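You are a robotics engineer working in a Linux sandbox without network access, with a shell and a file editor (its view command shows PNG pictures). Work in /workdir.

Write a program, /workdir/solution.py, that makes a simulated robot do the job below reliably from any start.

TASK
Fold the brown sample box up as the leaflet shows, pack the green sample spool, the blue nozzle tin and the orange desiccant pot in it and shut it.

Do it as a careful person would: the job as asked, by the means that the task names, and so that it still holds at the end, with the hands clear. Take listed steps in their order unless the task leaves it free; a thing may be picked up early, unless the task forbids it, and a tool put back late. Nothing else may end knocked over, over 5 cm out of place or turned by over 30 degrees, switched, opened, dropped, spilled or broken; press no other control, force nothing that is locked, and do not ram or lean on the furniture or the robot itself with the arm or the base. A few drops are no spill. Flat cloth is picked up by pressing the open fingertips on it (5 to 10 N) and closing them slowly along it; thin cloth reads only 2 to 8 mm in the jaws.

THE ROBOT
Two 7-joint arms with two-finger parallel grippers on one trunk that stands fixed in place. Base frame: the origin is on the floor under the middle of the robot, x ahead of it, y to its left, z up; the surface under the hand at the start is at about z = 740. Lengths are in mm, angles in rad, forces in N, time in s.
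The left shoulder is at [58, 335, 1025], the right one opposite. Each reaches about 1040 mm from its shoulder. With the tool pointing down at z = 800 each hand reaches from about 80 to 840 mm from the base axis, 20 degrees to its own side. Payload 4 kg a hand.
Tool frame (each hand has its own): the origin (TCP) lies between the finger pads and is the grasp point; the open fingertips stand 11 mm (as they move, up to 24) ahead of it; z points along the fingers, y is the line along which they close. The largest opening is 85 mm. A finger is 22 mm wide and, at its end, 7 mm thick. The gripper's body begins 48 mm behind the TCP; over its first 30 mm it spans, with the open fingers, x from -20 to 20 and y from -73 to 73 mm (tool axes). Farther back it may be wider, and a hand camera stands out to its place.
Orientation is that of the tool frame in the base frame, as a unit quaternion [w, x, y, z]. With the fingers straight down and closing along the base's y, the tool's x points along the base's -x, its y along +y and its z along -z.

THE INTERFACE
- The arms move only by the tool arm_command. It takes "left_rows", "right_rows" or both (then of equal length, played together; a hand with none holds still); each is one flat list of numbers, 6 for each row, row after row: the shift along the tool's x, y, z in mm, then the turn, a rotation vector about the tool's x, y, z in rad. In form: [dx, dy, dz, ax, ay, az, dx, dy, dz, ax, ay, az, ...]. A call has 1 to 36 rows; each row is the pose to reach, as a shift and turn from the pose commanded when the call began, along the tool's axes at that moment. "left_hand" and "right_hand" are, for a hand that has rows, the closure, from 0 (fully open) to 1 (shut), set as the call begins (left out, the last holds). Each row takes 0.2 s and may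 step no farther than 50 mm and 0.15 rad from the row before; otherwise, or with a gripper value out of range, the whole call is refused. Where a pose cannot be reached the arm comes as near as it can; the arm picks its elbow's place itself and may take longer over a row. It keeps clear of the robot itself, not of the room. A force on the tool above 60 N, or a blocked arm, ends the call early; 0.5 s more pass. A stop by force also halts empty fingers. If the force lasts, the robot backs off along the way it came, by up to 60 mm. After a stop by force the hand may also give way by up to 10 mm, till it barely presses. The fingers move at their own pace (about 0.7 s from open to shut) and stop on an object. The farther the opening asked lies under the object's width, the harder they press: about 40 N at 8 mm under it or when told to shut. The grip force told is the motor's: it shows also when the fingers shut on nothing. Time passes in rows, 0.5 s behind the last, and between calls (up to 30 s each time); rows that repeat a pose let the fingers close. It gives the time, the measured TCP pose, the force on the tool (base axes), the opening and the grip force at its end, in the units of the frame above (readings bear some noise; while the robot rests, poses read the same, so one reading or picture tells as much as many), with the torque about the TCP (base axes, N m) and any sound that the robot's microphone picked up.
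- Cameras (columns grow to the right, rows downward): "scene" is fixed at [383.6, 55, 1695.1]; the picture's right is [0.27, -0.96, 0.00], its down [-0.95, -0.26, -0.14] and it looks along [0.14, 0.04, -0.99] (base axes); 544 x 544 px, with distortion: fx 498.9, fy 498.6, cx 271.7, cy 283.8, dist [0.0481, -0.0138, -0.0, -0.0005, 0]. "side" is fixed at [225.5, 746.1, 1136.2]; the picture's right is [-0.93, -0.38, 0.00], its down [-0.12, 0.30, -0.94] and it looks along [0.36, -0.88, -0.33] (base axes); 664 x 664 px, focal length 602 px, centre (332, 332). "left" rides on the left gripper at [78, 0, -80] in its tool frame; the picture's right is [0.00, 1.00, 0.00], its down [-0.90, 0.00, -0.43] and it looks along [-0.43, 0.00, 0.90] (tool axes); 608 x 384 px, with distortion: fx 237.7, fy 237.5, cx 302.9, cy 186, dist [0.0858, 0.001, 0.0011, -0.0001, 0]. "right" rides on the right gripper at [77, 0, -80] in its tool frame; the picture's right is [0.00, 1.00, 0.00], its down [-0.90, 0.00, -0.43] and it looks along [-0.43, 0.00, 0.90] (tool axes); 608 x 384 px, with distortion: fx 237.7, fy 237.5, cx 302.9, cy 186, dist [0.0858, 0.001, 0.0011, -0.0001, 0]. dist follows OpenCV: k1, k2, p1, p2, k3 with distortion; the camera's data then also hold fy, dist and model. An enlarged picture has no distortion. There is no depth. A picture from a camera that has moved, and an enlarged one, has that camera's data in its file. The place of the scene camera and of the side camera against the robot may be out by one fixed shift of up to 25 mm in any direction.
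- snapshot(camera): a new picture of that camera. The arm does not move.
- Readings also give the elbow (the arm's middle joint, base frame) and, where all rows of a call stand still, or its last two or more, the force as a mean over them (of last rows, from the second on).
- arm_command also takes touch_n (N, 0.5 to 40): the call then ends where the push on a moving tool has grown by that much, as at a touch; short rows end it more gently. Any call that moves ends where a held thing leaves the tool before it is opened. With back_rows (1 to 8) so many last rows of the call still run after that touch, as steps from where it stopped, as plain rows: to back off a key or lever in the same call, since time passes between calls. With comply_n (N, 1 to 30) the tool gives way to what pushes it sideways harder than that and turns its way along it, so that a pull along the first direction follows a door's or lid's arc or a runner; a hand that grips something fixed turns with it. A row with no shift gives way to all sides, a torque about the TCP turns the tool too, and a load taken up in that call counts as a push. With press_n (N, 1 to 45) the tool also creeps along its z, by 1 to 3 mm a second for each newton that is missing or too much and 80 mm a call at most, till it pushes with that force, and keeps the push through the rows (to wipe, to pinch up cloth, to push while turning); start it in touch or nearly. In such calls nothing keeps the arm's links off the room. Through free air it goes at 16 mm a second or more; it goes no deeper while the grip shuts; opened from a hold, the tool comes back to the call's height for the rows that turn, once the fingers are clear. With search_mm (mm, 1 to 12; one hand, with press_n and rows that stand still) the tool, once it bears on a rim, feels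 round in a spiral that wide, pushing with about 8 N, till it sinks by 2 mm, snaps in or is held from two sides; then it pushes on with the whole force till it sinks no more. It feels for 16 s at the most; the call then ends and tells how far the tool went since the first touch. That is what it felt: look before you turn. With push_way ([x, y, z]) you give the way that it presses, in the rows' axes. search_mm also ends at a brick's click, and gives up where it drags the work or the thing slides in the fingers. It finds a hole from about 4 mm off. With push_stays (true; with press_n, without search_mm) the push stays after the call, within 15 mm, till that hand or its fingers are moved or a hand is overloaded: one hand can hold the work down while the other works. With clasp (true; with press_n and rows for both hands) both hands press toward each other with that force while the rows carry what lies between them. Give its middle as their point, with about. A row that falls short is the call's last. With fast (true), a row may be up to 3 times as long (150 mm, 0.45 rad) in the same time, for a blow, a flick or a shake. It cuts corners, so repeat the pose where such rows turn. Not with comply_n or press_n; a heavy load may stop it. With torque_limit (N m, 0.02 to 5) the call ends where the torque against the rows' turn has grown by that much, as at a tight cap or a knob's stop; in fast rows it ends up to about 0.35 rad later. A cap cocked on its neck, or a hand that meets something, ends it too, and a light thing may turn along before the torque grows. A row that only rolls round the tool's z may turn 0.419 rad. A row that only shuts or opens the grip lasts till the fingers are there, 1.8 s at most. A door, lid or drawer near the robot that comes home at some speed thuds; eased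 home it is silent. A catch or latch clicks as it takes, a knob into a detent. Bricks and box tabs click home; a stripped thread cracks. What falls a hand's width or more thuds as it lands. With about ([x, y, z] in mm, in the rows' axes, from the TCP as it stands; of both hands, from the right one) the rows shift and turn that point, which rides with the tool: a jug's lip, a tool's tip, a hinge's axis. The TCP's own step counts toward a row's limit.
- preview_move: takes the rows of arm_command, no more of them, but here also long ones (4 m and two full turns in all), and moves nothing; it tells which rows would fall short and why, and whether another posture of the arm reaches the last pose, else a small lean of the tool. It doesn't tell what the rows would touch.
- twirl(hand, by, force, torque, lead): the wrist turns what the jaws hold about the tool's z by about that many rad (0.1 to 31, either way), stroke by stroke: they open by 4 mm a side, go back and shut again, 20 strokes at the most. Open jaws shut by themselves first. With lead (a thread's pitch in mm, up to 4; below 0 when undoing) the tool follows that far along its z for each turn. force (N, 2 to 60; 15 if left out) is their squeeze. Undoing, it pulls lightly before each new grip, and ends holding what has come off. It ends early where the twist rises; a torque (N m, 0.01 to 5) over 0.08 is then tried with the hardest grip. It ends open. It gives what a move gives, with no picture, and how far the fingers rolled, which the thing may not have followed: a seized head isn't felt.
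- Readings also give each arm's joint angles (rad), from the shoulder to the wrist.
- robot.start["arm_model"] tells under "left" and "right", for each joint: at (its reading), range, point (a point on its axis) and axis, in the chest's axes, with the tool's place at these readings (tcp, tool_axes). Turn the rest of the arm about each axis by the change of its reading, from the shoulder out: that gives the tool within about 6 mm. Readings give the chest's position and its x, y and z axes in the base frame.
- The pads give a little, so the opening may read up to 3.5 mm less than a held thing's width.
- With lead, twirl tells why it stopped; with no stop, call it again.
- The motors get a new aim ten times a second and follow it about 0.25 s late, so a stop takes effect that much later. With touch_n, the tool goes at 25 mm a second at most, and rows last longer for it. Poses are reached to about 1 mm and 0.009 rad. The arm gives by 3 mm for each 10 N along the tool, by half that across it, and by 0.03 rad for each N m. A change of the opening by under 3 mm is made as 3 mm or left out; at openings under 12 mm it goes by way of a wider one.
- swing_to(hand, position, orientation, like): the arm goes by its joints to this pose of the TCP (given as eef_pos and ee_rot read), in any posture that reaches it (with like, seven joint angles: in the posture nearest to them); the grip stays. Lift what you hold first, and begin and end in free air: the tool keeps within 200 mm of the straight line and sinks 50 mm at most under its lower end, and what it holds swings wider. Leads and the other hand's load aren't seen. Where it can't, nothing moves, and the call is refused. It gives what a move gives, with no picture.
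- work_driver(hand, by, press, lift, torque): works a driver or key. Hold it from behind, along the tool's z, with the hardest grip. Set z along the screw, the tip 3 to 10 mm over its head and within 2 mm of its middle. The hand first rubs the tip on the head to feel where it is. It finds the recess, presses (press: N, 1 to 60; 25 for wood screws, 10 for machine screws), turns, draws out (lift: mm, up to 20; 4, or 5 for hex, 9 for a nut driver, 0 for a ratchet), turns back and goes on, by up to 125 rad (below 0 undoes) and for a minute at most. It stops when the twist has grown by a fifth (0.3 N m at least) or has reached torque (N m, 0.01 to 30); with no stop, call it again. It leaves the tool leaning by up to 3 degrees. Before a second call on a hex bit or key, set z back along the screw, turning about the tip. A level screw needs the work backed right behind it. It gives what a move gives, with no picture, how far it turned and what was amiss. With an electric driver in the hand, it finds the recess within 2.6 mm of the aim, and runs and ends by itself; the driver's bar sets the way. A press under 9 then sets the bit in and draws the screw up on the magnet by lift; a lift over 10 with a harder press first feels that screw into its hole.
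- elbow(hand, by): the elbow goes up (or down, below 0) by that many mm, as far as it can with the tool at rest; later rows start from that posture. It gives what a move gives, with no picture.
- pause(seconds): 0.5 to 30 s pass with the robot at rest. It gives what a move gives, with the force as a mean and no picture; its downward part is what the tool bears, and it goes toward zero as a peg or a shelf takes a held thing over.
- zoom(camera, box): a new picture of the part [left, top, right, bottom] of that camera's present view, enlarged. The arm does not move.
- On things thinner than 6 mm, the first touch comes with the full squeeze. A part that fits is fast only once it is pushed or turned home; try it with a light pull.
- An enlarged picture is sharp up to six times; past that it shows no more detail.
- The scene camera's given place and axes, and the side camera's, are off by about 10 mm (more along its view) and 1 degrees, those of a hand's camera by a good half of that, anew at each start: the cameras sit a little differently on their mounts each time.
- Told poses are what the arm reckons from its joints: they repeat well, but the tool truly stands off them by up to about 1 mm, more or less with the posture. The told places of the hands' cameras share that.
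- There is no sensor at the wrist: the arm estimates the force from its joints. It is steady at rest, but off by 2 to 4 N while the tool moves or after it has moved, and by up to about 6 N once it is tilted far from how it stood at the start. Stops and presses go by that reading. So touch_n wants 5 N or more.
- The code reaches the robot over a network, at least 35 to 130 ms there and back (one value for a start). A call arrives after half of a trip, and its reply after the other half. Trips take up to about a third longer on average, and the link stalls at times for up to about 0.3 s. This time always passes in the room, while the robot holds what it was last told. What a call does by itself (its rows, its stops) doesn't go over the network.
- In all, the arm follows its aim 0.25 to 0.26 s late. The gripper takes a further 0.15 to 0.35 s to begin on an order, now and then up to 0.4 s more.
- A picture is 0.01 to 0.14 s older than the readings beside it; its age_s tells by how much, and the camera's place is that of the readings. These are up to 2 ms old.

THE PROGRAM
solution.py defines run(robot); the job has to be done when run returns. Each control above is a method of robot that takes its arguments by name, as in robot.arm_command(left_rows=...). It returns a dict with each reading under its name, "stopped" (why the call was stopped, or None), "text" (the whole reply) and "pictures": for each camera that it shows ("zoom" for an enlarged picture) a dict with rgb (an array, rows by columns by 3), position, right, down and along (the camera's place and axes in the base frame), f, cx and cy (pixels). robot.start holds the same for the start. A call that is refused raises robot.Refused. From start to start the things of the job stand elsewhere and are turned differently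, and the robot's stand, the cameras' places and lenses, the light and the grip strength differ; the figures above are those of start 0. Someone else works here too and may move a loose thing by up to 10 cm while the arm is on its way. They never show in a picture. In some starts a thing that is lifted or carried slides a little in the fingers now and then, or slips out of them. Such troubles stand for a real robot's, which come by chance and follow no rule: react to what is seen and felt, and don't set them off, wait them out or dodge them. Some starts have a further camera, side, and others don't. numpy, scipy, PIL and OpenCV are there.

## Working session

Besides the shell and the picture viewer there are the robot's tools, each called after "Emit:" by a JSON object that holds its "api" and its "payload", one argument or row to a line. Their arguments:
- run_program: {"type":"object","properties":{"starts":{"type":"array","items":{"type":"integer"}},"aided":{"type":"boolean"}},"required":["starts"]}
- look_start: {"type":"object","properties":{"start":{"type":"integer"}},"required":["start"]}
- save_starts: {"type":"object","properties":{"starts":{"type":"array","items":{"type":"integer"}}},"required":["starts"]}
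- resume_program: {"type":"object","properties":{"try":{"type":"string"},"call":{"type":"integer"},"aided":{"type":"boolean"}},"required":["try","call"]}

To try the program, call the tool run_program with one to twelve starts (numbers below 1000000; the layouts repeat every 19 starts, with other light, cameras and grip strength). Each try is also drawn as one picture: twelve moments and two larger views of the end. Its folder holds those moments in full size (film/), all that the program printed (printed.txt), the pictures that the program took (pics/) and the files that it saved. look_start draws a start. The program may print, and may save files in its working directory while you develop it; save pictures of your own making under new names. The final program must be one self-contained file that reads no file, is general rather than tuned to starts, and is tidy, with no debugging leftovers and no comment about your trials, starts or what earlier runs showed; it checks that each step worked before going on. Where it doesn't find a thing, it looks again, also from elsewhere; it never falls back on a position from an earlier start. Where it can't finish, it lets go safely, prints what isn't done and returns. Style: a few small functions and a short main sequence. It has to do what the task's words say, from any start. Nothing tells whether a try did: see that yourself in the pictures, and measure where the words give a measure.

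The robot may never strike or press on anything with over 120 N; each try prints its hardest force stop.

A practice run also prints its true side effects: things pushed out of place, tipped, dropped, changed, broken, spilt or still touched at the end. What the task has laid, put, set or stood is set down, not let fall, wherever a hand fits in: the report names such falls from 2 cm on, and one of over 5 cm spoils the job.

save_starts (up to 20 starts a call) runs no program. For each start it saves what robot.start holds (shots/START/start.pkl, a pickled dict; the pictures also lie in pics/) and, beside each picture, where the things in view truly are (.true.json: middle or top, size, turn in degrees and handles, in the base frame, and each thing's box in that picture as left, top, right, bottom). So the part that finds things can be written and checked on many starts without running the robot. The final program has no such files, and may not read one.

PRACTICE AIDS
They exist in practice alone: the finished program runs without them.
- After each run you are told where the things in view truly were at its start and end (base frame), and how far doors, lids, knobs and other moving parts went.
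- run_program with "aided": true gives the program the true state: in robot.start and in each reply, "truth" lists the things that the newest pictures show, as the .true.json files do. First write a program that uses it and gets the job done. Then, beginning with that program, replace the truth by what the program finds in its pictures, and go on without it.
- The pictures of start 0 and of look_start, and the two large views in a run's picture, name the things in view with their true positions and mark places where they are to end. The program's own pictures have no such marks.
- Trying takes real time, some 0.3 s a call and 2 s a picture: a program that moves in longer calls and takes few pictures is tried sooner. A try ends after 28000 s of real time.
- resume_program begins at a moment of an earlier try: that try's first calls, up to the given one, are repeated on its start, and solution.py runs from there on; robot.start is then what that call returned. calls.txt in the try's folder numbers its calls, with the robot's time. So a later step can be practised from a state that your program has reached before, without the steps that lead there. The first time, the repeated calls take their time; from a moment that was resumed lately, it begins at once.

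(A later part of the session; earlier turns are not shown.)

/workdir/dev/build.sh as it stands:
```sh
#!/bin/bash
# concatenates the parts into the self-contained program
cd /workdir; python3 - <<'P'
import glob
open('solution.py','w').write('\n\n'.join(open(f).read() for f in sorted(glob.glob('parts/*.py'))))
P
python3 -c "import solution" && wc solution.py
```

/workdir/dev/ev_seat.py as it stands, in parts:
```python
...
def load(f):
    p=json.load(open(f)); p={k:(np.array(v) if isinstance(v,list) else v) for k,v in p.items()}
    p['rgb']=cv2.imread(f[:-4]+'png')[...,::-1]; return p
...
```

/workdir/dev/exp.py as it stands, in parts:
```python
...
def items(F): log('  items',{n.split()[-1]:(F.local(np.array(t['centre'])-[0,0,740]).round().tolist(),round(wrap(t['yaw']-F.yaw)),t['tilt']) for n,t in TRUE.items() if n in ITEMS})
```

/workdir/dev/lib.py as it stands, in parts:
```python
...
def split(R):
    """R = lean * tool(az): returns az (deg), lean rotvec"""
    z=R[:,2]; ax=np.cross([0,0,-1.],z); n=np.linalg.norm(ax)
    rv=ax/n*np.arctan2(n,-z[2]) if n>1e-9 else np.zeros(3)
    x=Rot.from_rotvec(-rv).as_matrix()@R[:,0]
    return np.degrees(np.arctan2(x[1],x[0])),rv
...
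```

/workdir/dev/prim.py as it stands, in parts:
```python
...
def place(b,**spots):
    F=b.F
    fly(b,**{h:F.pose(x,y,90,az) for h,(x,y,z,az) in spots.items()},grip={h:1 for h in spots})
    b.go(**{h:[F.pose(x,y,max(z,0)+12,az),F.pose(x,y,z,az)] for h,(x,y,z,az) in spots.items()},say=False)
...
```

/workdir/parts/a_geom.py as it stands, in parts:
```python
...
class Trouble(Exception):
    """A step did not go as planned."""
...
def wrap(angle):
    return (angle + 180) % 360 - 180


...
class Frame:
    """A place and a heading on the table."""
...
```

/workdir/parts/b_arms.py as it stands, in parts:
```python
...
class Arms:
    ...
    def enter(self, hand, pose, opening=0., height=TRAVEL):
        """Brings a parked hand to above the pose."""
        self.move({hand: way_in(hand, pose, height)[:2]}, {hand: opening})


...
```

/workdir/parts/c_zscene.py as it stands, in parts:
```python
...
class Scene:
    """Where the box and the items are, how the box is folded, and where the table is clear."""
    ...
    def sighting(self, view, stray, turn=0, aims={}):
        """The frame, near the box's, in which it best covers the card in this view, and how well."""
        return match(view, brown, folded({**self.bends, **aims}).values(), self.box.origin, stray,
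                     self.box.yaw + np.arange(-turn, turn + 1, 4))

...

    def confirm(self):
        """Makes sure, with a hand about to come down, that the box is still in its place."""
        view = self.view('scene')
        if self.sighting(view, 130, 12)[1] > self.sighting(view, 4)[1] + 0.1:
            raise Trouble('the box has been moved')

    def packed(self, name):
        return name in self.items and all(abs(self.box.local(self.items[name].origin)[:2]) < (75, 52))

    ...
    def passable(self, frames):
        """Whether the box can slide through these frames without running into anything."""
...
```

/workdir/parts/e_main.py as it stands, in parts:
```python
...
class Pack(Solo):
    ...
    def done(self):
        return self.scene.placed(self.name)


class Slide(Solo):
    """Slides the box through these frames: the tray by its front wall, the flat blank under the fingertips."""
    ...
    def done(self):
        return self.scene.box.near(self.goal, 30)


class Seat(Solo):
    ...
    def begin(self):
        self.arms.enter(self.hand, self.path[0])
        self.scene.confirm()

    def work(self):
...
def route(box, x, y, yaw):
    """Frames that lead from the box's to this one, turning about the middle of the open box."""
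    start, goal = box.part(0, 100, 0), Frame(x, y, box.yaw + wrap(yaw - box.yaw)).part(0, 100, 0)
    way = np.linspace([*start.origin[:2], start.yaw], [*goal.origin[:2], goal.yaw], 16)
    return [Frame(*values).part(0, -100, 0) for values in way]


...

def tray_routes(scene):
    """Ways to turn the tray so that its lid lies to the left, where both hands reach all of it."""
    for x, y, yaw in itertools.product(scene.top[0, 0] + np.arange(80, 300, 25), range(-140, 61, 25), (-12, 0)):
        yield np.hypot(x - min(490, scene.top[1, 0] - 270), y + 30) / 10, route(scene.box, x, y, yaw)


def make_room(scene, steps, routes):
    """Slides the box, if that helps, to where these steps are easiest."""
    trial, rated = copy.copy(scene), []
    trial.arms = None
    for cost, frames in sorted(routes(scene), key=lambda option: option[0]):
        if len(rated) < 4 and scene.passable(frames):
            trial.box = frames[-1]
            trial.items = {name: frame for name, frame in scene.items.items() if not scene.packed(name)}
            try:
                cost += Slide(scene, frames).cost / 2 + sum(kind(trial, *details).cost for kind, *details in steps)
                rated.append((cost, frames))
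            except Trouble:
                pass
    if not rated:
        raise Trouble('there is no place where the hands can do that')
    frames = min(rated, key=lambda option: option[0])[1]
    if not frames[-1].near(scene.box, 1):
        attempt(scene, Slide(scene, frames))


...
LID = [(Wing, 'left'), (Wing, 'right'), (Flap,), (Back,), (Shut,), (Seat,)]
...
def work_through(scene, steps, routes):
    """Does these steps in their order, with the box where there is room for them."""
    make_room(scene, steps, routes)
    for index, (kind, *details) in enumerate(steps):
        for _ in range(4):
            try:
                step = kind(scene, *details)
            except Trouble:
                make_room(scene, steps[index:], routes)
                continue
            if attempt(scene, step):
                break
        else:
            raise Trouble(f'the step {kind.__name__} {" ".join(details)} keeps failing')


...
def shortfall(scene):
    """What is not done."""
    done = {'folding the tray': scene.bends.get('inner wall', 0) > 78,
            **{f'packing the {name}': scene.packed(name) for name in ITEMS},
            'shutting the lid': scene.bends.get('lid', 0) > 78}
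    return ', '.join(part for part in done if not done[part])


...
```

View /tmp/a.png

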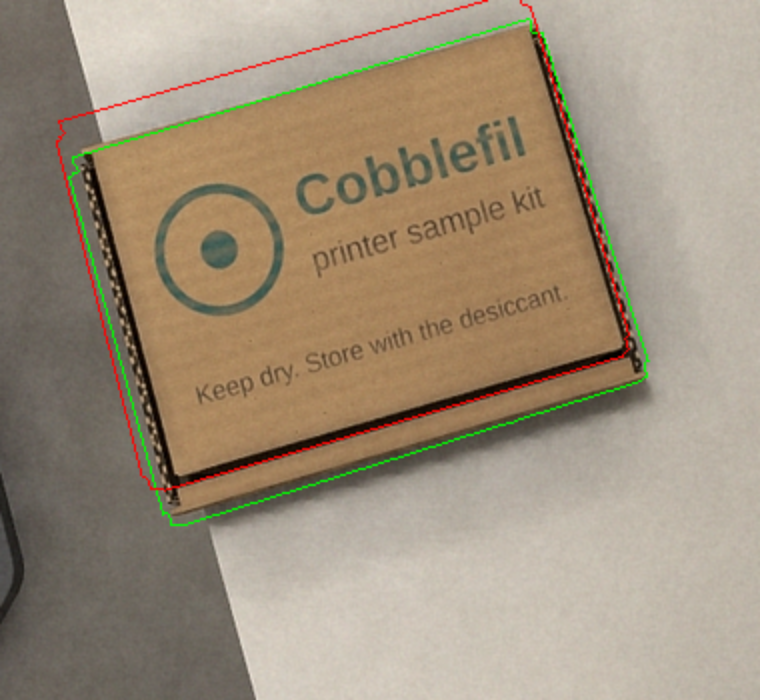

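```bash
cd /workdir; python3 - <<'P'
import re
p='parts/c_zscene.py'; s=open(p).read()
old=s[s.index("    def confirm(self):"):s.index("    def packed(self")]
new='''    def confirm(self, stray=4):
        """Makes sure, with a hand about to come down, that the box is not seen farther than stray from its place."""
        view = self.view('scene')
        if self.sighting(view, 130, 12)[1] > max(self.sighting(view, stray)[1] + 0.1, 0.25):
            raise Trouble('the box has been moved')

'''
open(p,'w').write(s.replace(old,new))
p='parts/e_main.py'; s=open(p).read()
s=s.replace('''        self.arms.enter(self.hand, self.path[0])
        self.scene.confirm()
''','''        self.arms.enter(self.hand, self.path[0])
        self.scene.confirm(20)
''')
s=s.replace('''raise Trouble(f'the step {kind.__name__} {" ".join(details)} keeps failing')''','''raise Trouble(f'the step "{" ".join([*details, kind.__name__.lower()])}" keeps failing')''')
s=s.replace('''    return ', '.join(part for part in done if not done[part])''','''    return ', '.join(part for part in done if not done[part]) or 'pressing the lid home\'''')
open(p,'w').write(s)
P
diff -r parts backup/parts_ctx11c; ls -d runs/*/ | while read d; do n=$(ls $d | grep -c '^look'); [ $n -ge 14 ] && echo -n "$(basename $d) "; done; echo; cat dev/load.py; sed -n 80,90p dev/tracer.py
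```

```text
diff -r parts/c_zscene.py backup/parts_ctx11c/c_zscene.py
117,118c117,118
<     def confirm(self, stray=4):
<         """Makes sure, with a hand about to come down, that the box is not seen farther than stray from its place."""
---
>     def confirm(self):
>         """Makes sure, with a hand about to come down, that the box is still in its place."""
120c120
<         if self.sighting(view, 130, 12)[1] > max(self.sighting(view, stray)[1] + 0.1, 0.25):
---
>         if self.sighting(view, 130, 12)[1] > self.sighting(view, 4)[1] + 0.1:
diff -r parts/e_main.py backup/parts_ctx11c/e_main.py
151c151
<         self.scene.confirm(20)
---
>         self.scene.confirm()
238c238
<             raise Trouble(f'the step "{" ".join([*details, kind.__name__.lower()])}" keeps failing')
---
>             raise Trouble(f'the step {kind.__name__} {" ".join(details)} keeps failing')
260c260
<     return ', '.join(part for part in done if not done[part]) or 'pressing the lid home'
---
>     return ', '.join(part for part in done if not done[part])
083_start1 083_start24 085_start0 085_start2 085_start4 085_start6 085_start7 088_start10 088_start11 088_start12 088_start13 088_start8 088_start9 089_start13 089_start14 089_start15 089_start16 089_start17 089_start18 103_start40 103_start41 103_start42 103_start43 103_start46 103_start50 108_start45 108_start47 108_start48 108_start51 108_start53 108_start54 109_start38 109_start39 109_start44 109_start49 109_start52 109_start55 109_start56 112_start39 
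import glob
for _f in sorted(glob.glob('/workdir/parts/*.py')): exec(compile(open(_f).read(),_f,'exec'))
np.set_printoptions(precision=1,suppress=True,linewidth=200)
    S.box=Frame(*d['box']); S.bends=d['bends']; S.top=d['top']; S.stowed=d.get('stowed',set()); S.items={n:Frame(*v) for n,v in d['items'].items()}
    for c,(e,w) in d['lenses'].items(): S.lenses[c].error,S.lenses[c].white=e,w
    return S

def spyglass(S,names,point=(0,-66,30),size=120,cam='side'):
    """Logs true bends after every stroke."""
    R=S.arms.robot; stroke=Team.stroke
    def lk(tag=''):
        new=view(R.r,S.box.world(point),size,cam); B=true_bends(); R.n+=1
        log(f'    t{R.clock:.0f}',tag,' '.join(f"{short(n)}={B[n]:.0f}"+('' if n in {NAMES.get(k,k) for k in new} else '?') for n in names if n in B),*[f'{h[0]} {spin(S.arms.give(h),-S.box.yaw)} w{S.arms.opening(h):.1f}/{S.arms.reading[h+"_gripper_force"]:.0f}N' for h in HANDS if S.arms.opening(h)>2 or not getattr(S,'brief',0)])
    def st(T,*a,**k): stroke(T,*a,**k); lk()
```

```bash
cd /workdir; cat > dev/ev_overhang.py <<'P'
import load, glob, pickle
from load import *
from multiprocessing import Pool
def ev(run):
    ds=[pickle.load(open(f,'rb'))['after'] for f in sorted(glob.glob(run+'/look*.pkl'))]
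    d=next((d for d in ds if len(d.get('stowed',()))==3),None)
    if not d: return run,None
    S=Scene(None); S.box=Frame(*d['box']); S.bends=d['bends']; S.top=d['top']; S.stowed=d['stowed']; S.items={n:Frame(*v) for n,v in d['items'].items()}
    out=[]
    for first in (80,105):
        def routes(scene):
            for x, y, yaw in itertools.product(scene.top[0, 0] + np.arange(first, 300, 25), range(-140, 61, 25), (-12, 0)):
                yield np.hypot(x - min(490, scene.top[1, 0] - 270), y + 30) / 10, route(scene.box, x, y, yaw)
        trial=copy.copy(S); rated=[]
        for cost,frames in sorted(routes(S),key=lambda o:o[0]):
            if len(rated)<4 and S.passable(frames):
                trial.box=frames[-1]; trial.items={}
                try:
                    cs=[Slide(S,frames).cost/2]+[k(trial,*dd).cost for k,*dd in LID]; rated.append((sum(cs)+cost,cs,frames[-1]))
                except Trouble: pass
        b=min(rated,key=lambda o:o[0]) if rated else None
        out.append(b and (np.round(b[1]).astype(int).tolist(),int(b[2].origin[0]),int(b[2].origin[0]-S.top[0,0]),int(b[2].origin[1]),int(wrap(b[2].yaw))))
    return run,out
if __name__=='__main__':
    runs=[r for p in ('103','108','109') for r in glob.glob(f'/workdir/runs/{p}_*')]
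    for r,o in Pool(8).map(ev,runs,1):
        if o: print(int(r.split('start')[1])%19,o[0],'same' if o[0]==o[1] else o[1])
P
cd dev; time OMP_NUM_THREADS=1 timeout 570 python3 ev_overhang.py
```

```text
5 ([1, 13, 12, 12, 32, 44, 3], 488, 130, -40, 0) same
3 ([2, 13, 12, 12, 32, 44, 3], 488, 80, -40, 0) ([2, 13, 13, 13, 34, 44, 3], 513, 105, -40, 0)
2 ([2, 13, 12, 12, 32, 44, 3], 489, 80, -40, 0) ([2, 13, 13, 13, 34, 44, 3], 514, 105, -40, 0)
8 ([1, 13, 11, 15, 30, 44, 2], 443, 130, -65, -12) same
12 ([2, 13, 12, 12, 32, 44, 3], 489, 80, -40, 0) ([2, 13, 13, 13, 34, 44, 3], 514, 105, -40, 0)
4 ([2, 14, 13, 13, 36, 44, 3], 536, 80, -40, 0) ([2, 15, 14, 14, 39, 44, 3], 561, 105, -40, 0)
13 ([2, 13, 12, 12, 32, 44, 3], 490, 130, -40, 0) same
7 ([2, 13, 12, 12, 32, 44, 3], 491, 80, -40, 0) ([2, 13, 13, 13, 34, 44, 3], 516, 105, -40, 0)
10 ([2, 13, 12, 12, 32, 44, 3], 489, 230, -40, 0) same
15 ([2, 13, 12, 12, 32, 44, 3], 489, 80, -40, 0) ([2, 13, 13, 13, 34, 44, 3], 514, 105, -40, 0)
16 ([1, 13, 11, 12, 32, 44, 2], 462, 205, -40, 0) same
9 ([1, 12, 11, 12, 27, 44, 2], 439, 180, -15, 0) same
6 ([2, 13, 12, 12, 32, 44, 3], 488, 230, -40, 0) same
1 ([2, 13, 12, 12, 32, 44, 3], 488, 180, -40, 0) same
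18 ([2, 13, 12, 12, 32, 44, 3], 489, 130, -40, 0) same
14 ([2, 13, 12, 12, 32, 44, 3], 487, 130, -40, 0) same
17 ([2, 13, 12, 12, 32, 44, 3], 489, 80, -40, 0) ([2, 13, 13, 13, 34, 44, 3], 514, 105, -40, 0)
0 ([2, 13, 12, 12, 32, 44, 3], 487, 180, -40, 0) same
11 ([2, 13, 12, 12, 32, 44, 3], 488, 130, -40, 0) same
real	2m6.946s
user	3m53.030s
sys	0m1.366s
```

```bash
cd /workdir; python3 - <<'P'
p='parts/e_main.py'; s=open(p).read()
old=s[s.index("def tray_routes"):s.index("def make_room")]
new='''def tray_routes(scene):
    """Ways to turn the tray so that its lid lies to the left, where both hands reach all of it."""
    front, back = scene.top[:, 0]
    for x, y, yaw in itertools.product(front + np.arange(80, 300, 25), range(-140, 61, 25), (-12, 0)):
        overhangs = x < front + 100
        yield np.hypot(x - min(490, back - 270), y + 30) / 10 + 10 * overhangs, route(scene.box, x, y, yaw)


'''
open(p,'w').write(s.replace(old,new))
P
dev/build.sh; awk 'length>120' solution.py | wc -l; cp solution.py backup/solution_12a.py; cp -r parts backup/parts_ctx12a
```

```text
 1461  8578 69458 solution.py
0
```

Emit:
{"api": "run_program", "payload": {
  "starts": [76,77,78,79,80,81,82,83,84,91]
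}}

```text
start 76: the program ran to its end; ended at 663 s after 377 calls; force stops 0; side effects: none; picture: runs/116_start76/film.png
truly, at the start (base frame, mm): brown sample box middle [439.0, 18.0, 741.0], turned -63.0 degrees; green sample spool middle [587.0, 281.0, 752.0], turned -4.0 degrees; brown sample box inside top [440.0, 19.0, 743.0], turned -63.0 degrees; blue nozzle tin middle [418.0, -199.0, 750.0], turned 10.0 degrees; orange desiccant pot middle [666.0, -98.0, 754.0], turned 102.0 degrees; brown sample box left back ear middle [468.0, 158.0, 741.0], turned to 0.0 degrees (shut 90.0, open 0.0); brown sample box left lid wing middle [550.0, 189.0, 741.0], turned to 0.0 degrees (shut 90.0, open 0.0); brown sample box left side middle [388.0, 118.0, 741.0], turned to 0.0 degrees (shut 90.0, open 0.0); brown sample box lid middle [594.0, 96.0, 741.0], turned to -0.0 degrees (shut 90.0, open 0.0); brown sample box back wall middle [519.0, 58.0, 741.0], turned to -0.0 degrees (shut 90.0, open 0.0); brown sample box right front ear middle [408.0, -123.0, 741.0], turned to -0.0 degrees (shut 90.0, open 0.0); brown sample box lid flap middle [666.0, 132.0, 741.0], turned to 0.0 degrees (shut 90.0, open 0.0); brown sample box right side middle [489.0, -82.0, 741.0], turned to 0.0 degrees (shut 90.0, open 0.0); brown sample box left front ear middle [307.0, 77.0, 741.0], turned to -0.0 degrees (shut 90.0, open 0.0); yellow cloth middle [562.0, 529.0, 758.0], its own corners [[491.0, 600.0, 743.0], [561.0, 522.0, 743.0], [687.0, 484.0, 743.0], [494.0, 516.0, 743.0]], 25% lying open; brown sample box wall top middle [337.0, -33.0, 741.0], turned to -0.0 degrees (shut 90.0, open 0.0)
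truly, at the end (base frame, mm): brown sample box middle [490.0, -45.0, 741.0], turned 0.0 degrees; green sample spool middle [447.0, -35.0, 755.0], turned 57.0 degrees; brown sample box inside top [490.0, -43.0, 743.0], turned 0.0 degrees; blue nozzle tin middle [543.0, -37.0, 753.0], turned 90.0 degrees; orange desiccant pot middle [499.0, -23.0, 757.0], turned 177.0 degrees; yellow cloth middle [562.0, 529.0, 758.0], its own corners [[491.0, 600.0, 743.0], [561.0, 522.0, 743.0], [687.0, 484.0, 743.0], [494.0, 516.0, 743.0]], 25% lying open; brown sample box left front ear middle [424.0, -111.0, 762.0], turned to 89.5 degrees (shut 90.0, open 0.0); brown sample box wall top middle [490.0, -111.0, 782.0], turned to 92.4 degrees (shut 90.0, open 0.0); brown sample box front wall middle [490.0, -114.0, 762.0], turned to 89.3 degrees (shut 90.0, open 0.0); brown sample box inner wall middle [490.0, -107.0, 762.0], turned to 86.7 degrees (shut 90.0, open 0.0); brown sample box lid flap middle [490.0, -102.0, 765.0], turned to 85.6 degrees (shut 90.0, open 0.0); brown sample box right front ear middle [556.0, -110.0, 762.0], turned to 89.5 degrees (shut 90.0, open 0.0); brown sample box left side middle [398.0, -45.0, 762.0], turned to 89.8 degrees (shut 90.0, open 0.0); brown sample box left lid wing middle [403.0, -41.0, 766.0], turned to 89.6 degrees (shut 90.0, open 0.0); brown sample box lid middle [490.0, -37.0, 782.0], turned to 93.7 degrees (shut 90.0, open 0.0); brown sample box left back ear middle [421.0, 21.0, 762.0], turned to 89.3 degrees (shut 90.0, open 0.0)
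truly, parts that move: brown sample box left back ear turns from 90 (shut) to 0 (open) degrees: 0 at the start, -52.6 to 150.1 on the way, 89.3 at the end; brown sample box left lid wing turns from 90 (shut) to 0 (open) degrees: 0 at the start, 0 to 154.7 on the way, 89.6 at the end; brown sample box left side turns from 90 (shut) to 0 (open) degrees: 0 at the start, 0 to 152.7 on the way, 89.8 at the end; brown sample box lid turns from 90 (shut) to 0 (open) degrees: -0 at the start, -6.9 to 93.7 on the way, 93.7 at the end; brown sample box back wall turns from 90 (shut) to 0 (open) degrees: -0 at the start, -1 to 90.7 on the way, 86.8 at the end; brown sample box right front ear turns from 90 (shut) to 0 (open) degrees: -0 at the start, -53 to 145.1 on the way, 89.5 at the end; brown sample box lid flap turns from 90 (shut) to 0 (open) degrees: 0 at the start, 0 to 102.6 on the way, 85.6 at the end; brown sample box right side turns from 90 (shut) to 0 (open) degrees: 0 at the start, 0 to 152.8 on the way, 89.9 at the end
The box is folded, packed and shut.

start 77: the program ran to its end; ended at 662 s after 351 calls; force stops 0; side effects: none; picture: runs/116_start77/film.png
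truly, at the start (base frame, mm): brown sample box middle [498.0, 44.0, 741.0], turned -94.0 degrees; green sample spool middle [534.0, 223.0, 752.0], turned 136.0 degrees; brown sample box inside top [499.0, 44.0, 743.0], turned -94.0 degrees; blue nozzle tin middle [514.0, -197.0, 750.0], turned -149.0 degrees; orange desiccant pot middle [360.0, -187.0, 754.0], turned -66.0 degrees; brown sample box left side middle [506.0, 156.0, 741.0], turned to 0.0 degrees (shut 90.0, open 0.0); brown sample box left back ear middle [595.0, 149.0, 741.0], turned to 0.0 degrees (shut 90.0, open 0.0); brown sample box left front ear middle [415.0, 163.0, 741.0], turned to -0.0 degrees (shut 90.0, open 0.0); brown sample box back wall middle [587.0, 37.0, 741.0], turned to -0.0 degrees (shut 90.0, open 0.0); brown sample box front wall middle [408.0, 51.0, 741.0], turned to -0.0 degrees (shut 90.0, open 0.0); brown sample box left lid wing middle [682.0, 133.0, 741.0], turned to 0.0 degrees (shut 90.0, open 0.0); brown sample box right side middle [489.0, -68.0, 741.0], turned to 0.0 degrees (shut 90.0, open 0.0); brown sample box wall top middle [384.0, 53.0, 741.0], turned to -0.0 degrees (shut 90.0, open 0.0); brown sample box right back ear middle [578.0, -74.0, 741.0], turned to 0.0 degrees (shut 90.0, open 0.0); brown sample box inner wall middle [361.0, 55.0, 741.0], turned to 0.0 degrees (shut 90.0, open 0.0); brown sample box lid middle [672.0, 31.0, 741.0], turned to -0.0 degrees (shut 90.0, open 0.0)
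truly, at the end (base frame, mm): brown sample box middle [492.0, -39.0, 741.0], turned -1.0 degrees; green sample spool middle [447.0, -27.0, 755.0], turned -135.0 degrees; brown sample box inside top [492.0, -38.0, 743.0], turned -1.0 degrees; blue nozzle tin middle [544.0, -35.0, 753.0], turned -92.0 degrees; orange desiccant pot middle [499.0, -19.0, 757.0], turned 23.0 degrees; yellow cloth middle [562.0, 529.0, 758.0], its own corners [[491.0, 600.0, 743.0], [561.0, 522.0, 743.0], [687.0, 484.0, 743.0], [494.0, 516.0, 743.0]], 25% lying open; brown sample box left front ear middle [425.0, -105.0, 762.0], turned to 89.5 degrees (shut 90.0, open 0.0); brown sample box wall top middle [491.0, -105.0, 782.0], turned to 91.5 degrees (shut 90.0, open 0.0); planet carrier middle [619.0, -546.0, 758.0], turned -81.0 degrees; brown sample box front wall middle [491.0, -109.0, 762.0], turned to 89.3 degrees (shut 90.0, open 0.0); brown sample box inner wall middle [491.0, -101.0, 762.0], turned to 87.5 degrees (shut 90.0, open 0.0); brown sample box lid flap middle [491.0, -97.0, 762.0], turned to 84.4 degrees (shut 90.0, open 0.0); brown sample box right front ear middle [557.0, -106.0, 762.0], turned to 89.5 degrees (shut 90.0, open 0.0); brown sample box left side middle [400.0, -38.0, 762.0], turned to 89.8 degrees (shut 90.0, open 0.0); brown sample box left lid wing middle [405.0, -33.0, 765.0], turned to 91.1 degrees (shut 90.0, open 0.0); brown sample box left back ear middle [424.0, 27.0, 762.0], turned to 89.3 degrees (shut 90.0, open 0.0)
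truly, parts that move: brown sample box left side turns from 90 (shut) to 0 (open) degrees: 0 at the start, 0 to 153.6 on the way, 89.8 at the end; brown sample box left back ear turns from 90 (shut) to 0 (open) degrees: 0 at the start, -55.6 to 143.1 on the way, 89.3 at the end; brown sample box left front ear turns from 90 (shut) to 0 (open) degrees: -0 at the start, -55.6 to 144.5 on the way, 89.5 at the end; brown sample box back wall turns from 90 (shut) to 0 (open) degrees: -0 at the start, -0.3 to 90.7 on the way, 87 at the end; brown sample box front wall turns from 90 (shut) to 0 (open) degrees: -0 at the start, -0.2 to 90.7 on the way, 89.3 at the end; brown sample box left lid wing turns from 90 (shut) to 0 (open) degrees: 0 at the start, 0 to 161.3 on the way, 91.1 at the end; brown sample box right side turns from 90 (shut) to 0 (open) degrees: 0 at the start, 0 to 155.9 on the way, 90.4 at the end; brown sample box wall top turns from 90 (shut) to 0 (open) degrees: -0 at the start, -0 to 98.4 on the way, 91.5 at the end
The box is folded, packed and shut.

start 78: the program ran to its end; ended at 667 s after 362 calls; force stops 0; side effects: none; picture: runs/116_start78/film.png
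truly, at the start (base frame, mm): brown sample box middle [543.0, 23.0, 741.0], turned -74.0 degrees; green sample spool middle [767.0, 289.0, 752.0], turned 30.0 degrees; brown sample box inside top [545.0, 23.0, 743.0], turned -74.0 degrees; blue nozzle tin middle [521.0, -162.0, 750.0], turned -169.0 degrees; orange desiccant pot middle [755.0, -107.0, 754.0], turned -13.0 degrees; brown sample box left side middle [513.0, 131.0, 741.0], turned to 0.0 degrees (shut 90.0, open 0.0); brown sample box left back ear middle [599.0, 154.0, 741.0], turned to 0.0 degrees (shut 90.0, open 0.0); brown sample box left front ear middle [425.0, 106.0, 741.0], turned to -0.0 degrees (shut 90.0, open 0.0); brown sample box right front ear middle [485.0, -109.0, 741.0], turned to -0.0 degrees (shut 90.0, open 0.0); brown sample box left lid wing middle [686.0, 169.0, 741.0], turned to 0.0 degrees (shut 90.0, open 0.0); brown sample box inner wall middle [411.0, -14.0, 741.0], turned to -0.0 degrees (shut 90.0, open 0.0); brown sample box wall top middle [434.0, -8.0, 741.0], turned to -0.0 degrees (shut 90.0, open 0.0); brown sample box front wall middle [457.0, -1.0, 741.0], turned to -0.0 degrees (shut 90.0, open 0.0); brown sample box right side middle [573.0, -85.0, 741.0], turned to 0.0 degrees (shut 90.0, open 0.0); brown sample box back wall middle [630.0, 47.0, 741.0], turned to -0.0 degrees (shut 90.0, open 0.0); brown sample box lid middle [711.0, 70.0, 741.0], turned to -0.0 degrees (shut 90.0, open 0.0)
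truly, at the end (base frame, mm): brown sample box middle [517.0, -49.0, 741.0], turned 1.0 degrees; green sample spool middle [472.0, -41.0, 755.0], turned -179.0 degrees; brown sample box inside top [517.0, -47.0, 743.0], turned 1.0 degrees; blue nozzle tin middle [570.0, -40.0, 753.0], turned -89.0 degrees; orange desiccant pot middle [525.0, -28.0, 757.0], turned 154.0 degrees; brown sample box left front ear middle [453.0, -117.0, 762.0], turned to 89.5 degrees (shut 90.0, open 0.0); brown sample box wall top middle [519.0, -115.0, 782.0], turned to 91.7 degrees (shut 90.0, open 0.0); brown sample box front wall middle [519.0, -119.0, 762.0], turned to 89.3 degrees (shut 90.0, open 0.0); brown sample box inner wall middle [519.0, -111.0, 762.0], turned to 87.3 degrees (shut 90.0, open 0.0); brown sample box lid flap middle [519.0, -107.0, 764.0], turned to 85.4 degrees (shut 90.0, open 0.0); brown sample box left side middle [426.0, -51.0, 762.0], turned to 89.9 degrees (shut 90.0, open 0.0); brown sample box left lid wing middle [430.0, -46.0, 766.0], turned to 90.4 degrees (shut 90.0, open 0.0); brown sample box right front ear middle [585.0, -114.0, 762.0], turned to 89.5 degrees (shut 90.0, open 0.0); yellow cloth middle [663.0, 579.0, 758.0], its own corners [[591.0, 649.0, 743.0], [661.0, 572.0, 743.0], [788.0, 534.0, 743.0], [594.0, 566.0, 743.0]], 25% lying open; brown sample box lid middle [517.0, -42.0, 781.0], turned to 94.0 degrees (shut 90.0, open 0.0); ring gear middle [679.0, -622.0, 754.0], turned -108.0 degrees
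truly, parts that move: brown sample box left side turns from 90 (shut) to 0 (open) degrees: 0 at the start, 0 to 154 on the way, 89.9 at the end; brown sample box left back ear turns from 90 (shut) to 0 (open) degrees: 0 at the start, -57 to 151.7 on the way, 89.3 at the end; brown sample box left front ear turns from 90 (shut) to 0 (open) degrees: -0 at the start, -57 to 148.6 on the way, 89.5 at the end; brown sample box right front ear turns from 90 (shut) to 0 (open) degrees: -0 at the start, -52.3 to 147.5 on the way, 89.5 at the end; brown sample box left lid wing turns from 90 (shut) to 0 (open) degrees: 0 at the start, 0 to 156.9 on the way, 90.4 at the end; brown sample box inner wall turns from 90 (shut) to 0 (open) degrees: -0 at the start, -0 to 108.8 on the way, 87.3 at the end; brown sample box wall top turns from 90 (shut) to 0 (open) degrees: -0 at the start, -0 to 98.2 on the way, 91.7 at the end; brown sample box front wall turns from 90 (shut) to 0 (open) degrees: -0 at the start, -0.1 to 90.7 on the way, 89.3 at the end
The box is folded, packed and shut.

start 79: the program ran to its end; ended at 638 s after 349 calls; force stops 0; side effects: none; picture: runs/116_start79/film.png
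truly, at the start (base frame, mm): brown sample box middle [520.0, 39.0, 741.0], turned -109.0 degrees; green sample spool middle [582.0, 217.0, 752.0], turned 147.0 degrees; brown sample box inside top [521.0, 38.0, 743.0], turned -109.0 degrees; blue nozzle tin middle [568.0, -202.0, 750.0], turned -158.0 degrees; orange desiccant pot middle [705.0, -194.0, 754.0], turned 147.0 degrees; brown sample box left side middle [556.0, 145.0, 741.0], turned to 0.0 degrees (shut 90.0, open 0.0); brown sample box left front ear middle [469.0, 174.0, 741.0], turned to -0.0 degrees (shut 90.0, open 0.0); brown sample box front wall middle [435.0, 67.0, 741.0], turned to -0.0 degrees (shut 90.0, open 0.0); brown sample box left back ear middle [640.0, 116.0, 741.0], turned to 0.0 degrees (shut 90.0, open 0.0); brown sample box wall top middle [412.0, 75.0, 741.0], turned to -0.0 degrees (shut 90.0, open 0.0); brown sample box inner wall middle [390.0, 83.0, 741.0], turned to -0.0 degrees (shut 90.0, open 0.0); brown sample box back wall middle [605.0, 10.0, 741.0], turned to -0.0 degrees (shut 90.0, open 0.0); brown sample box left lid wing middle [720.0, 78.0, 741.0], turned to 0.0 degrees (shut 90.0, open 0.0); brown sample box right side middle [484.0, -68.0, 741.0], turned to 0.0 degrees (shut 90.0, open 0.0); brown sample box right front ear middle [397.0, -38.0, 741.0], turned to -0.0 degrees (shut 90.0, open 0.0); brown sample box lid middle [685.0, -18.0, 741.0], turned to -0.0 degrees (shut 90.0, open 0.0)
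truly, at the end (base frame, mm): brown sample box middle [513.0, -43.0, 741.0], turned 0.0 degrees; green sample spool middle [466.0, -23.0, 755.0], turned -111.0 degrees; brown sample box inside top [513.0, -41.0, 743.0], turned 0.0 degrees; blue nozzle tin middle [564.0, -29.0, 753.0], turned -91.0 degrees; orange desiccant pot middle [518.0, -13.0, 757.0], turned -109.0 degrees; brown sample box left front ear middle [447.0, -109.0, 762.0], turned to 89.5 degrees (shut 90.0, open 0.0); brown sample box wall top middle [513.0, -109.0, 782.0], turned to 92.3 degrees (shut 90.0, open 0.0); brown sample box front wall middle [513.0, -112.0, 762.0], turned to 89.3 degrees (shut 90.0, open 0.0); brown sample box inner wall middle [513.0, -105.0, 762.0], turned to 86.7 degrees (shut 90.0, open 0.0); brown sample box lid flap middle [513.0, -100.0, 765.0], turned to 85.7 degrees (shut 90.0, open 0.0); yellow cloth middle [662.0, 529.0, 758.0], its own corners [[591.0, 600.0, 743.0], [661.0, 522.0, 743.0], [787.0, 484.0, 743.0], [594.0, 516.0, 743.0]], 25% lying open; brown sample box left side middle [421.0, -43.0, 762.0], turned to 89.9 degrees (shut 90.0, open 0.0); brown sample box left lid wing middle [426.0, -38.0, 766.0], turned to 90.3 degrees (shut 90.0, open 0.0); brown sample box right front ear middle [579.0, -108.0, 762.0], turned to 89.5 degrees (shut 90.0, open 0.0); brown sample box lid middle [513.0, -35.0, 782.0], turned to 93.7 degrees (shut 90.0, open 0.0); brown sample box left back ear middle [444.0, 23.0, 762.0], turned to 89.3 degrees (shut 90.0, open 0.0)
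truly, parts that move: brown sample box left side turns from 90 (shut) to 0 (open) degrees: 0 at the start, 0 to 152 on the way, 89.9 at the end; brown sample box left front ear turns from 90 (shut) to 0 (open) degrees: -0 at the start, -49.9 to 144.7 on the way, 89.5 at the end; brown sample box front wall turns from 90 (shut) to 0 (open) degrees: -0 at the start, -0.2 to 90.7 on the way, 89.3 at the end; brown sample box left back ear turns from 90 (shut) to 0 (open) degrees: 0 at the start, -49.8 to 146.4 on the way, 89.3 at the end; brown sample box wall top turns from 90 (shut) to 0 (open) degrees: -0 at the start, -0.1 to 97.5 on the way, 92.3 at the end; brown sample box inner wall turns from 90 (shut) to 0 (open) degrees: -0 at the start, -0.1 to 100 on the way, 86.7 at the end; brown sample box back wall turns from 90 (shut) to 0 (open) degrees: -0 at the start, -0.3 to 90.7 on the way, 86.9 at the end; brown sample box left lid wing turns from 90 (shut) to 0 (open) degrees: 0 at the start, 0 to 154.6 on the way, 90.3 at the end
The box is folded, packed and shut.

start 80: the program ran to its end; ended at 650 s after 355 calls; force stops 0; side effects: none; picture: runs/116_start80/film.png
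truly, at the start (base frame, mm): brown sample box middle [580.0, -12.0, 741.0], turned -98.0 degrees; green sample spool middle [624.0, 188.0, 752.0], turned 19.0 degrees; brown sample box inside top [581.0, -12.0, 743.0], turned -98.0 degrees; blue nozzle tin middle [556.0, -253.0, 750.0], turned -55.0 degrees; orange desiccant pot middle [781.0, -208.0, 754.0], turned -114.0 degrees; brown sample box right front ear middle [473.0, -109.0, 741.0], turned to -0.0 degrees (shut 90.0, open 0.0); brown sample box right side middle [563.0, -123.0, 741.0], turned to 0.0 degrees (shut 90.0, open 0.0); brown sample box left front ear middle [506.0, 113.0, 741.0], turned to -0.0 degrees (shut 90.0, open 0.0); brown sample box inner wall middle [444.0, 9.0, 741.0], turned to -0.0 degrees (shut 90.0, open 0.0); brown sample box right back ear middle [651.0, -135.0, 741.0], turned to 0.0 degrees (shut 90.0, open 0.0); brown sample box wall top middle [467.0, 5.0, 741.0], turned to -0.0 degrees (shut 90.0, open 0.0); brown sample box front wall middle [491.0, 2.0, 741.0], turned to -0.0 degrees (shut 90.0, open 0.0); brown sample box left side middle [596.0, 99.0, 741.0], turned to 0.0 degrees (shut 90.0, open 0.0); brown sample box right lid wing middle [740.0, -139.0, 741.0], turned to 0.0 degrees (shut 90.0, open 0.0); brown sample box back wall middle [669.0, -25.0, 741.0], turned to -0.0 degrees (shut 90.0, open 0.0); brown sample box left back ear middle [684.0, 86.0, 741.0], turned to 0.0 degrees (shut 90.0, open 0.0)
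truly, at the end (base frame, mm): brown sample box middle [562.0, -39.0, 741.0], turned 0.0 degrees; green sample spool middle [515.0, -28.0, 755.0], turned 107.0 degrees; brown sample box inside top [562.0, -37.0, 743.0], turned 0.0 degrees; blue nozzle tin middle [612.0, -37.0, 753.0], turned 89.0 degrees; orange desiccant pot middle [566.0, -20.0, 757.0], turned -131.0 degrees; brown sample box left front ear middle [496.0, -105.0, 762.0], turned to 89.5 degrees (shut 90.0, open 0.0); brown sample box wall top middle [562.0, -105.0, 783.0], turned to 89.9 degrees (shut 90.0, open 0.0); brown sample box front wall middle [562.0, -108.0, 762.0], turned to 89.3 degrees (shut 90.0, open 0.0); brown sample box inner wall middle [562.0, -101.0, 762.0], turned to 89.1 degrees (shut 90.0, open 0.0); brown sample box lid flap middle [562.0, -97.0, 763.0], turned to 84.8 degrees (shut 90.0, open 0.0); brown sample box left side middle [471.0, -39.0, 762.0], turned to 89.8 degrees (shut 90.0, open 0.0); yellow cloth middle [713.0, 479.0, 758.0], its own corners [[641.0, 549.0, 743.0], [711.0, 472.0, 743.0], [838.0, 434.0, 743.0], [644.0, 466.0, 743.0]], 25% lying open; brown sample box left lid wing middle [475.0, -34.0, 765.0], turned to 89.9 degrees (shut 90.0, open 0.0); brown sample box right front ear middle [628.0, -105.0, 762.0], turned to 89.5 degrees (shut 90.0, open 0.0); brown sample box left back ear middle [494.0, 27.0, 762.0], turned to 89.3 degrees (shut 90.0, open 0.0)
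truly, parts that move: brown sample box right front ear turns from 90 (shut) to 0 (open) degrees: -0 at the start, -57.2 to 148.5 on the way, 89.5 at the end; brown sample box right side turns from 90 (shut) to 0 (open) degrees: 0 at the start, 0 to 154.1 on the way, 89.8 at the end; brown sample box left front ear turns from 90 (shut) to 0 (open) degrees: -0 at the start, -57.2 to 144.5 on the way, 89.5 at the end; brown sample box inner wall turns from 90 (shut) to 0 (open) degrees: -0 at the start, -1.5 to 102.3 on the way, 89.1 at the end; brown sample box right back ear turns from 90 (shut) to 0 (open) degrees: 0 at the start, -57.2 to 152.1 on the way, 89.3 at the end; brown sample box wall top turns from 90 (shut) to 0 (open) degrees: -0 at the start, -0.8 to 98.1 on the way, 89.9 at the end; brown sample box front wall turns from 90 (shut) to 0 (open) degrees: -0 at the start, -0.1 to 90.6 on the way, 89.3 at the end; brown sample box left side turns from 90 (shut) to 0 (open) degrees: 0 at the start, 0 to 154.1 on the way, 89.8 at the end
The box is folded, packed and shut.

start 81: the program ran to its end; ended at 691 s after 401 calls; force stops 0; side effects: none; picture: runs/116_start81/film.png
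truly, at the start (base frame, mm): brown sample box middle [512.0, -54.0, 741.0], turned -69.0 degrees; green sample spool middle [559.0, 197.0, 752.0], turned 22.0 degrees; brown sample box inside top [513.0, -53.0, 743.0], turned -69.0 degrees; blue nozzle tin middle [422.0, -258.0, 750.0], turned -37.0 degrees; orange desiccant pot middle [642.0, -249.0, 754.0], turned -116.0 degrees; brown sample box right front ear middle [466.0, -191.0, 741.0], turned to -0.0 degrees (shut 90.0, open 0.0); brown sample box left side middle [472.0, 51.0, 741.0], turned to 0.0 degrees (shut 90.0, open 0.0); brown sample box left front ear middle [387.0, 19.0, 741.0], turned to -0.0 degrees (shut 90.0, open 0.0); brown sample box left back ear middle [555.0, 82.0, 741.0], turned to 0.0 degrees (shut 90.0, open 0.0); brown sample box right side middle [551.0, -159.0, 741.0], turned to 0.0 degrees (shut 90.0, open 0.0); brown sample box wall top middle [405.0, -94.0, 741.0], turned to -0.0 degrees (shut 90.0, open 0.0); brown sample box inner wall middle [383.0, -102.0, 741.0], turned to -0.0 degrees (shut 90.0, open 0.0); brown sample box front wall middle [428.0, -86.0, 741.0], turned to -0.0 degrees (shut 90.0, open 0.0); brown sample box left lid wing middle [641.0, 104.0, 741.0], turned to 0.0 degrees (shut 90.0, open 0.0); brown sample box back wall middle [596.0, -22.0, 741.0], turned to -0.0 degrees (shut 90.0, open 0.0); brown sample box right back ear middle [634.0, -127.0, 741.0], turned to 0.0 degrees (shut 90.0, open 0.0)
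truly, at the end (base frame, mm): brown sample box middle [488.0, -45.0, 741.0], turned 0.0 degrees; green sample spool middle [443.0, -34.0, 755.0], turned 97.0 degrees; brown sample box inside top [488.0, -43.0, 743.0], turned 0.0 degrees; blue nozzle tin middle [540.0, -39.0, 753.0], turned 89.0 degrees; orange desiccant pot middle [496.0, -22.0, 757.0], turned -27.0 degrees; yellow cloth middle [613.0, 479.0, 758.0], its own corners [[541.0, 550.0, 743.0], [611.0, 472.0, 743.0], [738.0, 434.0, 743.0], [544.0, 466.0, 743.0]], 25% lying open; brown sample box left front ear middle [422.0, -110.0, 762.0], turned to 89.5 degrees (shut 90.0, open 0.0); brown sample box wall top middle [488.0, -111.0, 782.0], turned to 91.8 degrees (shut 90.0, open 0.0); brown sample box front wall middle [488.0, -114.0, 762.0], turned to 89.3 degrees (shut 90.0, open 0.0); brown sample box inner wall middle [488.0, -107.0, 762.0], turned to 87.2 degrees (shut 90.0, open 0.0); brown sample box lid flap middle [488.0, -102.0, 763.0], turned to 85.0 degrees (shut 90.0, open 0.0); brown sample box right front ear middle [554.0, -111.0, 762.0], turned to 89.5 degrees (shut 90.0, open 0.0); brown sample box left side middle [397.0, -44.0, 762.0], turned to 89.8 degrees (shut 90.0, open 0.0); brown sample box left lid wing middle [401.0, -40.0, 766.0], turned to 89.4 degrees (shut 90.0, open 0.0); brown sample box lid middle [488.0, -38.0, 781.0], turned to 94.4 degrees (shut 90.0, open 0.0); planet carrier middle [669.0, -596.0, 758.0], turned -81.0 degrees
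truly, parts that move: brown sample box right front ear turns from 90 (shut) to 0 (open) degrees: -0 at the start, -54.5 to 144.1 on the way, 89.5 at the end; brown sample box left side turns from 90 (shut) to 0 (open) degrees: 0 at the start, 0 to 154.2 on the way, 89.8 at the end; brown sample box left front ear turns from 90 (shut) to 0 (open) degrees: -0 at the start, -57.8 to 149 on the way, 89.5 at the end; brown sample box left back ear turns from 90 (shut) to 0 (open) degrees: 0 at the start, -57.7 to 150.4 on the way, 89.3 at the end; brown sample box right side turns from 90 (shut) to 0 (open) degrees: 0 at the start, 0 to 153.3 on the way, 90.1 at the end; brown sample box wall top turns from 90 (shut) to 0 (open) degrees: -0 at the start, -0 to 95.2 on the way, 91.8 at the end; brown sample box inner wall turns from 90 (shut) to 0 (open) degrees: -0 at the start, -0 to 108.7 on the way, 87.2 at the end; brown sample box front wall turns from 90 (shut) to 0 (open) degrees: -0 at the start, -0.1 to 90.7 on the way, 89.3 at the end
The box is folded, packed and shut.

start 82: the program ran to its end; ended at 660 s after 366 calls; force stops 0; side effects: none; picture: runs/116_start82/film.png
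truly, at the start (base frame, mm): brown sample box middle [473.0, 43.0, 741.0], turned -88.0 degrees; green sample spool middle [431.0, 245.0, 752.0], turned 18.0 degrees; brown sample box inside top [475.0, 43.0, 743.0], turned -88.0 degrees; blue nozzle tin middle [487.0, -152.0, 750.0], turned 33.0 degrees; orange desiccant pot middle [373.0, -145.0, 754.0], turned 95.0 degrees; brown sample box left side middle [470.0, 155.0, 741.0], turned to 0.0 degrees (shut 90.0, open 0.0); brown sample box left back ear middle [559.0, 158.0, 741.0], turned to 0.0 degrees (shut 90.0, open 0.0); brown sample box left front ear middle [378.0, 152.0, 741.0], turned to -0.0 degrees (shut 90.0, open 0.0); brown sample box right side middle [477.0, -69.0, 741.0], turned to 0.0 degrees (shut 90.0, open 0.0); brown sample box right back ear middle [566.0, -66.0, 741.0], turned to 0.0 degrees (shut 90.0, open 0.0); brown sample box right front ear middle [385.0, -71.0, 741.0], turned to -0.0 degrees (shut 90.0, open 0.0); brown sample box left lid wing middle [647.0, 151.0, 741.0], turned to 0.0 degrees (shut 90.0, open 0.0); brown sample box right lid wing middle [653.0, -53.0, 741.0], turned to 0.0 degrees (shut 90.0, open 0.0); brown sample box back wall middle [563.0, 46.0, 741.0], turned to -0.0 degrees (shut 90.0, open 0.0); brown sample box front wall middle [383.0, 40.0, 741.0], turned to -0.0 degrees (shut 90.0, open 0.0); brown sample box wall top middle [360.0, 40.0, 741.0], turned to -0.0 degrees (shut 90.0, open 0.0)
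truly, at the end (base frame, mm): brown sample box middle [491.0, -48.0, 741.0], turned 1.0 degrees; green sample spool middle [447.0, -37.0, 755.0], turned 108.0 degrees; brown sample box inside top [491.0, -46.0, 743.0], turned 1.0 degrees; blue nozzle tin middle [545.0, -40.0, 753.0], turned 89.0 degrees; orange desiccant pot middle [500.0, -25.0, 757.0], turned -174.0 degrees; planet carrier middle [569.0, -496.0, 758.0], turned -81.0 degrees; yellow cloth middle [512.0, 579.0, 758.0], its own corners [[441.0, 650.0, 743.0], [511.0, 572.0, 743.0], [637.0, 534.0, 743.0], [444.0, 566.0, 743.0]], 25% lying open; ring gear middle [529.0, -622.0, 754.0], turned -108.0 degrees; brown sample box left front ear middle [427.0, -115.0, 762.0], turned to 89.5 degrees (shut 90.0, open 0.0); brown sample box wall top middle [493.0, -114.0, 782.0], turned to 91.3 degrees (shut 90.0, open 0.0); brown sample box front wall middle [493.0, -117.0, 762.0], turned to 89.3 degrees (shut 90.0, open 0.0); brown sample box inner wall middle [493.0, -110.0, 762.0], turned to 87.7 degrees (shut 90.0, open 0.0); brown sample box lid flap middle [492.0, -105.0, 763.0], turned to 85.2 degrees (shut 90.0, open 0.0); brown sample box left side middle [400.0, -50.0, 762.0], turned to 89.8 degrees (shut 90.0, open 0.0); brown sample box right front ear middle [558.0, -112.0, 762.0], turned to 89.5 degrees (shut 90.0, open 0.0); brown sample box left lid wing middle [404.0, -45.0, 766.0], turned to 90.2 degrees (shut 90.0, open 0.0)
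truly, parts that move: brown sample box left side turns from 90 (shut) to 0 (open) degrees: 0 at the start, 0 to 153.6 on the way, 89.8 at the end; brown sample box left back ear turns from 90 (shut) to 0 (open) degrees: 0 at the start, -55.6 to 152.8 on the way, 89.3 at the end; brown sample box left front ear turns from 90 (shut) to 0 (open) degrees: -0 at the start, -55.6 to 148.9 on the way, 89.5 at the end; brown sample box right side turns from 90 (shut) to 0 (open) degrees: 0 at the start, 0 to 152.7 on the way, 90.3 at the end; brown sample box right back ear turns from 90 (shut) to 0 (open) degrees: 0 at the start, -52.5 to 152.1 on the way, 89.3 at the end; brown sample box right front ear turns from 90 (shut) to 0 (open) degrees: -0 at the start, -52.6 to 151.5 on the way, 89.5 at the end; brown sample box left lid wing turns from 90 (shut) to 0 (open) degrees: 0 at the start, 0 to 158.5 on the way, 90.2 at the end; brown sample box right lid wing turns from 90 (shut) to 0 (open) degrees: 0 at the start, 0 to 165.1 on the way, 97 at the end
The box is folded, packed and shut.

start 83: the program ran to its end; ended at 713 s after 380 calls; force stops 0; side effects: none; picture: runs/116_start83/film.png
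truly, at the start (base frame, mm): brown sample box middle [601.0, -5.0, 741.0], turned -81.0 degrees; green sample spool middle [617.0, 187.0, 752.0], turned 175.0 degrees; brown sample box inside top [603.0, -5.0, 743.0], turned -81.0 degrees; blue nozzle tin middle [484.0, -224.0, 750.0], turned 10.0 degrees; orange desiccant pot middle [632.0, -207.0, 754.0], turned 23.0 degrees; brown sample box left front ear middle [494.0, 92.0, 741.0], turned to -0.0 degrees (shut 90.0, open 0.0); brown sample box left side middle [584.0, 106.0, 741.0], turned to 0.0 degrees (shut 90.0, open 0.0); brown sample box left back ear middle [672.0, 119.0, 741.0], turned to 0.0 degrees (shut 90.0, open 0.0); brown sample box front wall middle [513.0, -19.0, 741.0], turned to -0.0 degrees (shut 90.0, open 0.0); brown sample box wall top middle [489.0, -22.0, 741.0], turned to -0.0 degrees (shut 90.0, open 0.0); brown sample box inner wall middle [466.0, -26.0, 741.0], turned to 0.0 degrees (shut 90.0, open 0.0); brown sample box back wall middle [690.0, 8.0, 741.0], turned to -0.0 degrees (shut 90.0, open 0.0); brown sample box right front ear middle [528.0, -130.0, 741.0], turned to -0.0 degrees (shut 90.0, open 0.0); brown sample box left lid wing middle [761.0, 123.0, 741.0], turned to 0.0 degrees (shut 90.0, open 0.0); brown sample box right side middle [618.0, -116.0, 741.0], turned to 0.0 degrees (shut 90.0, open 0.0); brown sample box lid middle [774.0, 21.0, 741.0], turned to -0.0 degrees (shut 90.0, open 0.0)
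truly, at the end (base frame, mm): brown sample box middle [515.0, -67.0, 741.0], turned 0.0 degrees; green sample spool middle [468.0, -55.0, 755.0], turned -111.0 degrees; brown sample box inside top [515.0, -66.0, 743.0], turned 0.0 degrees; blue nozzle tin middle [577.0, -62.0, 753.0], turned 88.0 degrees; orange desiccant pot middle [542.0, -32.0, 760.0], turned 91.0 degrees; brown sample box left front ear middle [449.0, -134.0, 762.0], turned to 89.5 degrees (shut 90.0, open 0.0); brown sample box wall top middle [515.0, -133.0, 782.0], turned to 91.9 degrees (shut 90.0, open 0.0); brown sample box front wall middle [515.0, -137.0, 762.0], turned to 89.3 degrees (shut 90.0, open 0.0); brown sample box inner wall middle [515.0, -130.0, 762.0], turned to 87.5 degrees (shut 90.0, open 0.0); brown sample box lid flap middle [515.0, -125.0, 763.0], turned to 84.5 degrees (shut 90.0, open 0.0); yellow cloth middle [663.0, 479.0, 758.0], its own corners [[591.0, 550.0, 743.0], [661.0, 472.0, 743.0], [788.0, 434.0, 743.0], [594.0, 466.0, 743.0]], 25% lying open; brown sample box left side middle [423.0, -68.0, 762.0], turned to 89.9 degrees (shut 90.0, open 0.0); brown sample box left lid wing middle [428.0, -63.0, 765.0], turned to 89.4 degrees (shut 90.0, open 0.0); brown sample box right front ear middle [581.0, -133.0, 762.0], turned to 89.5 degrees (shut 90.0, open 0.0); brown sample box lid middle [515.0, -60.0, 781.0], turned to 94.5 degrees (shut 90.0, open 0.0); brown sample box left back ear middle [447.0, -2.0, 762.0], turned to 89.3 degrees (shut 90.0, open 0.0)
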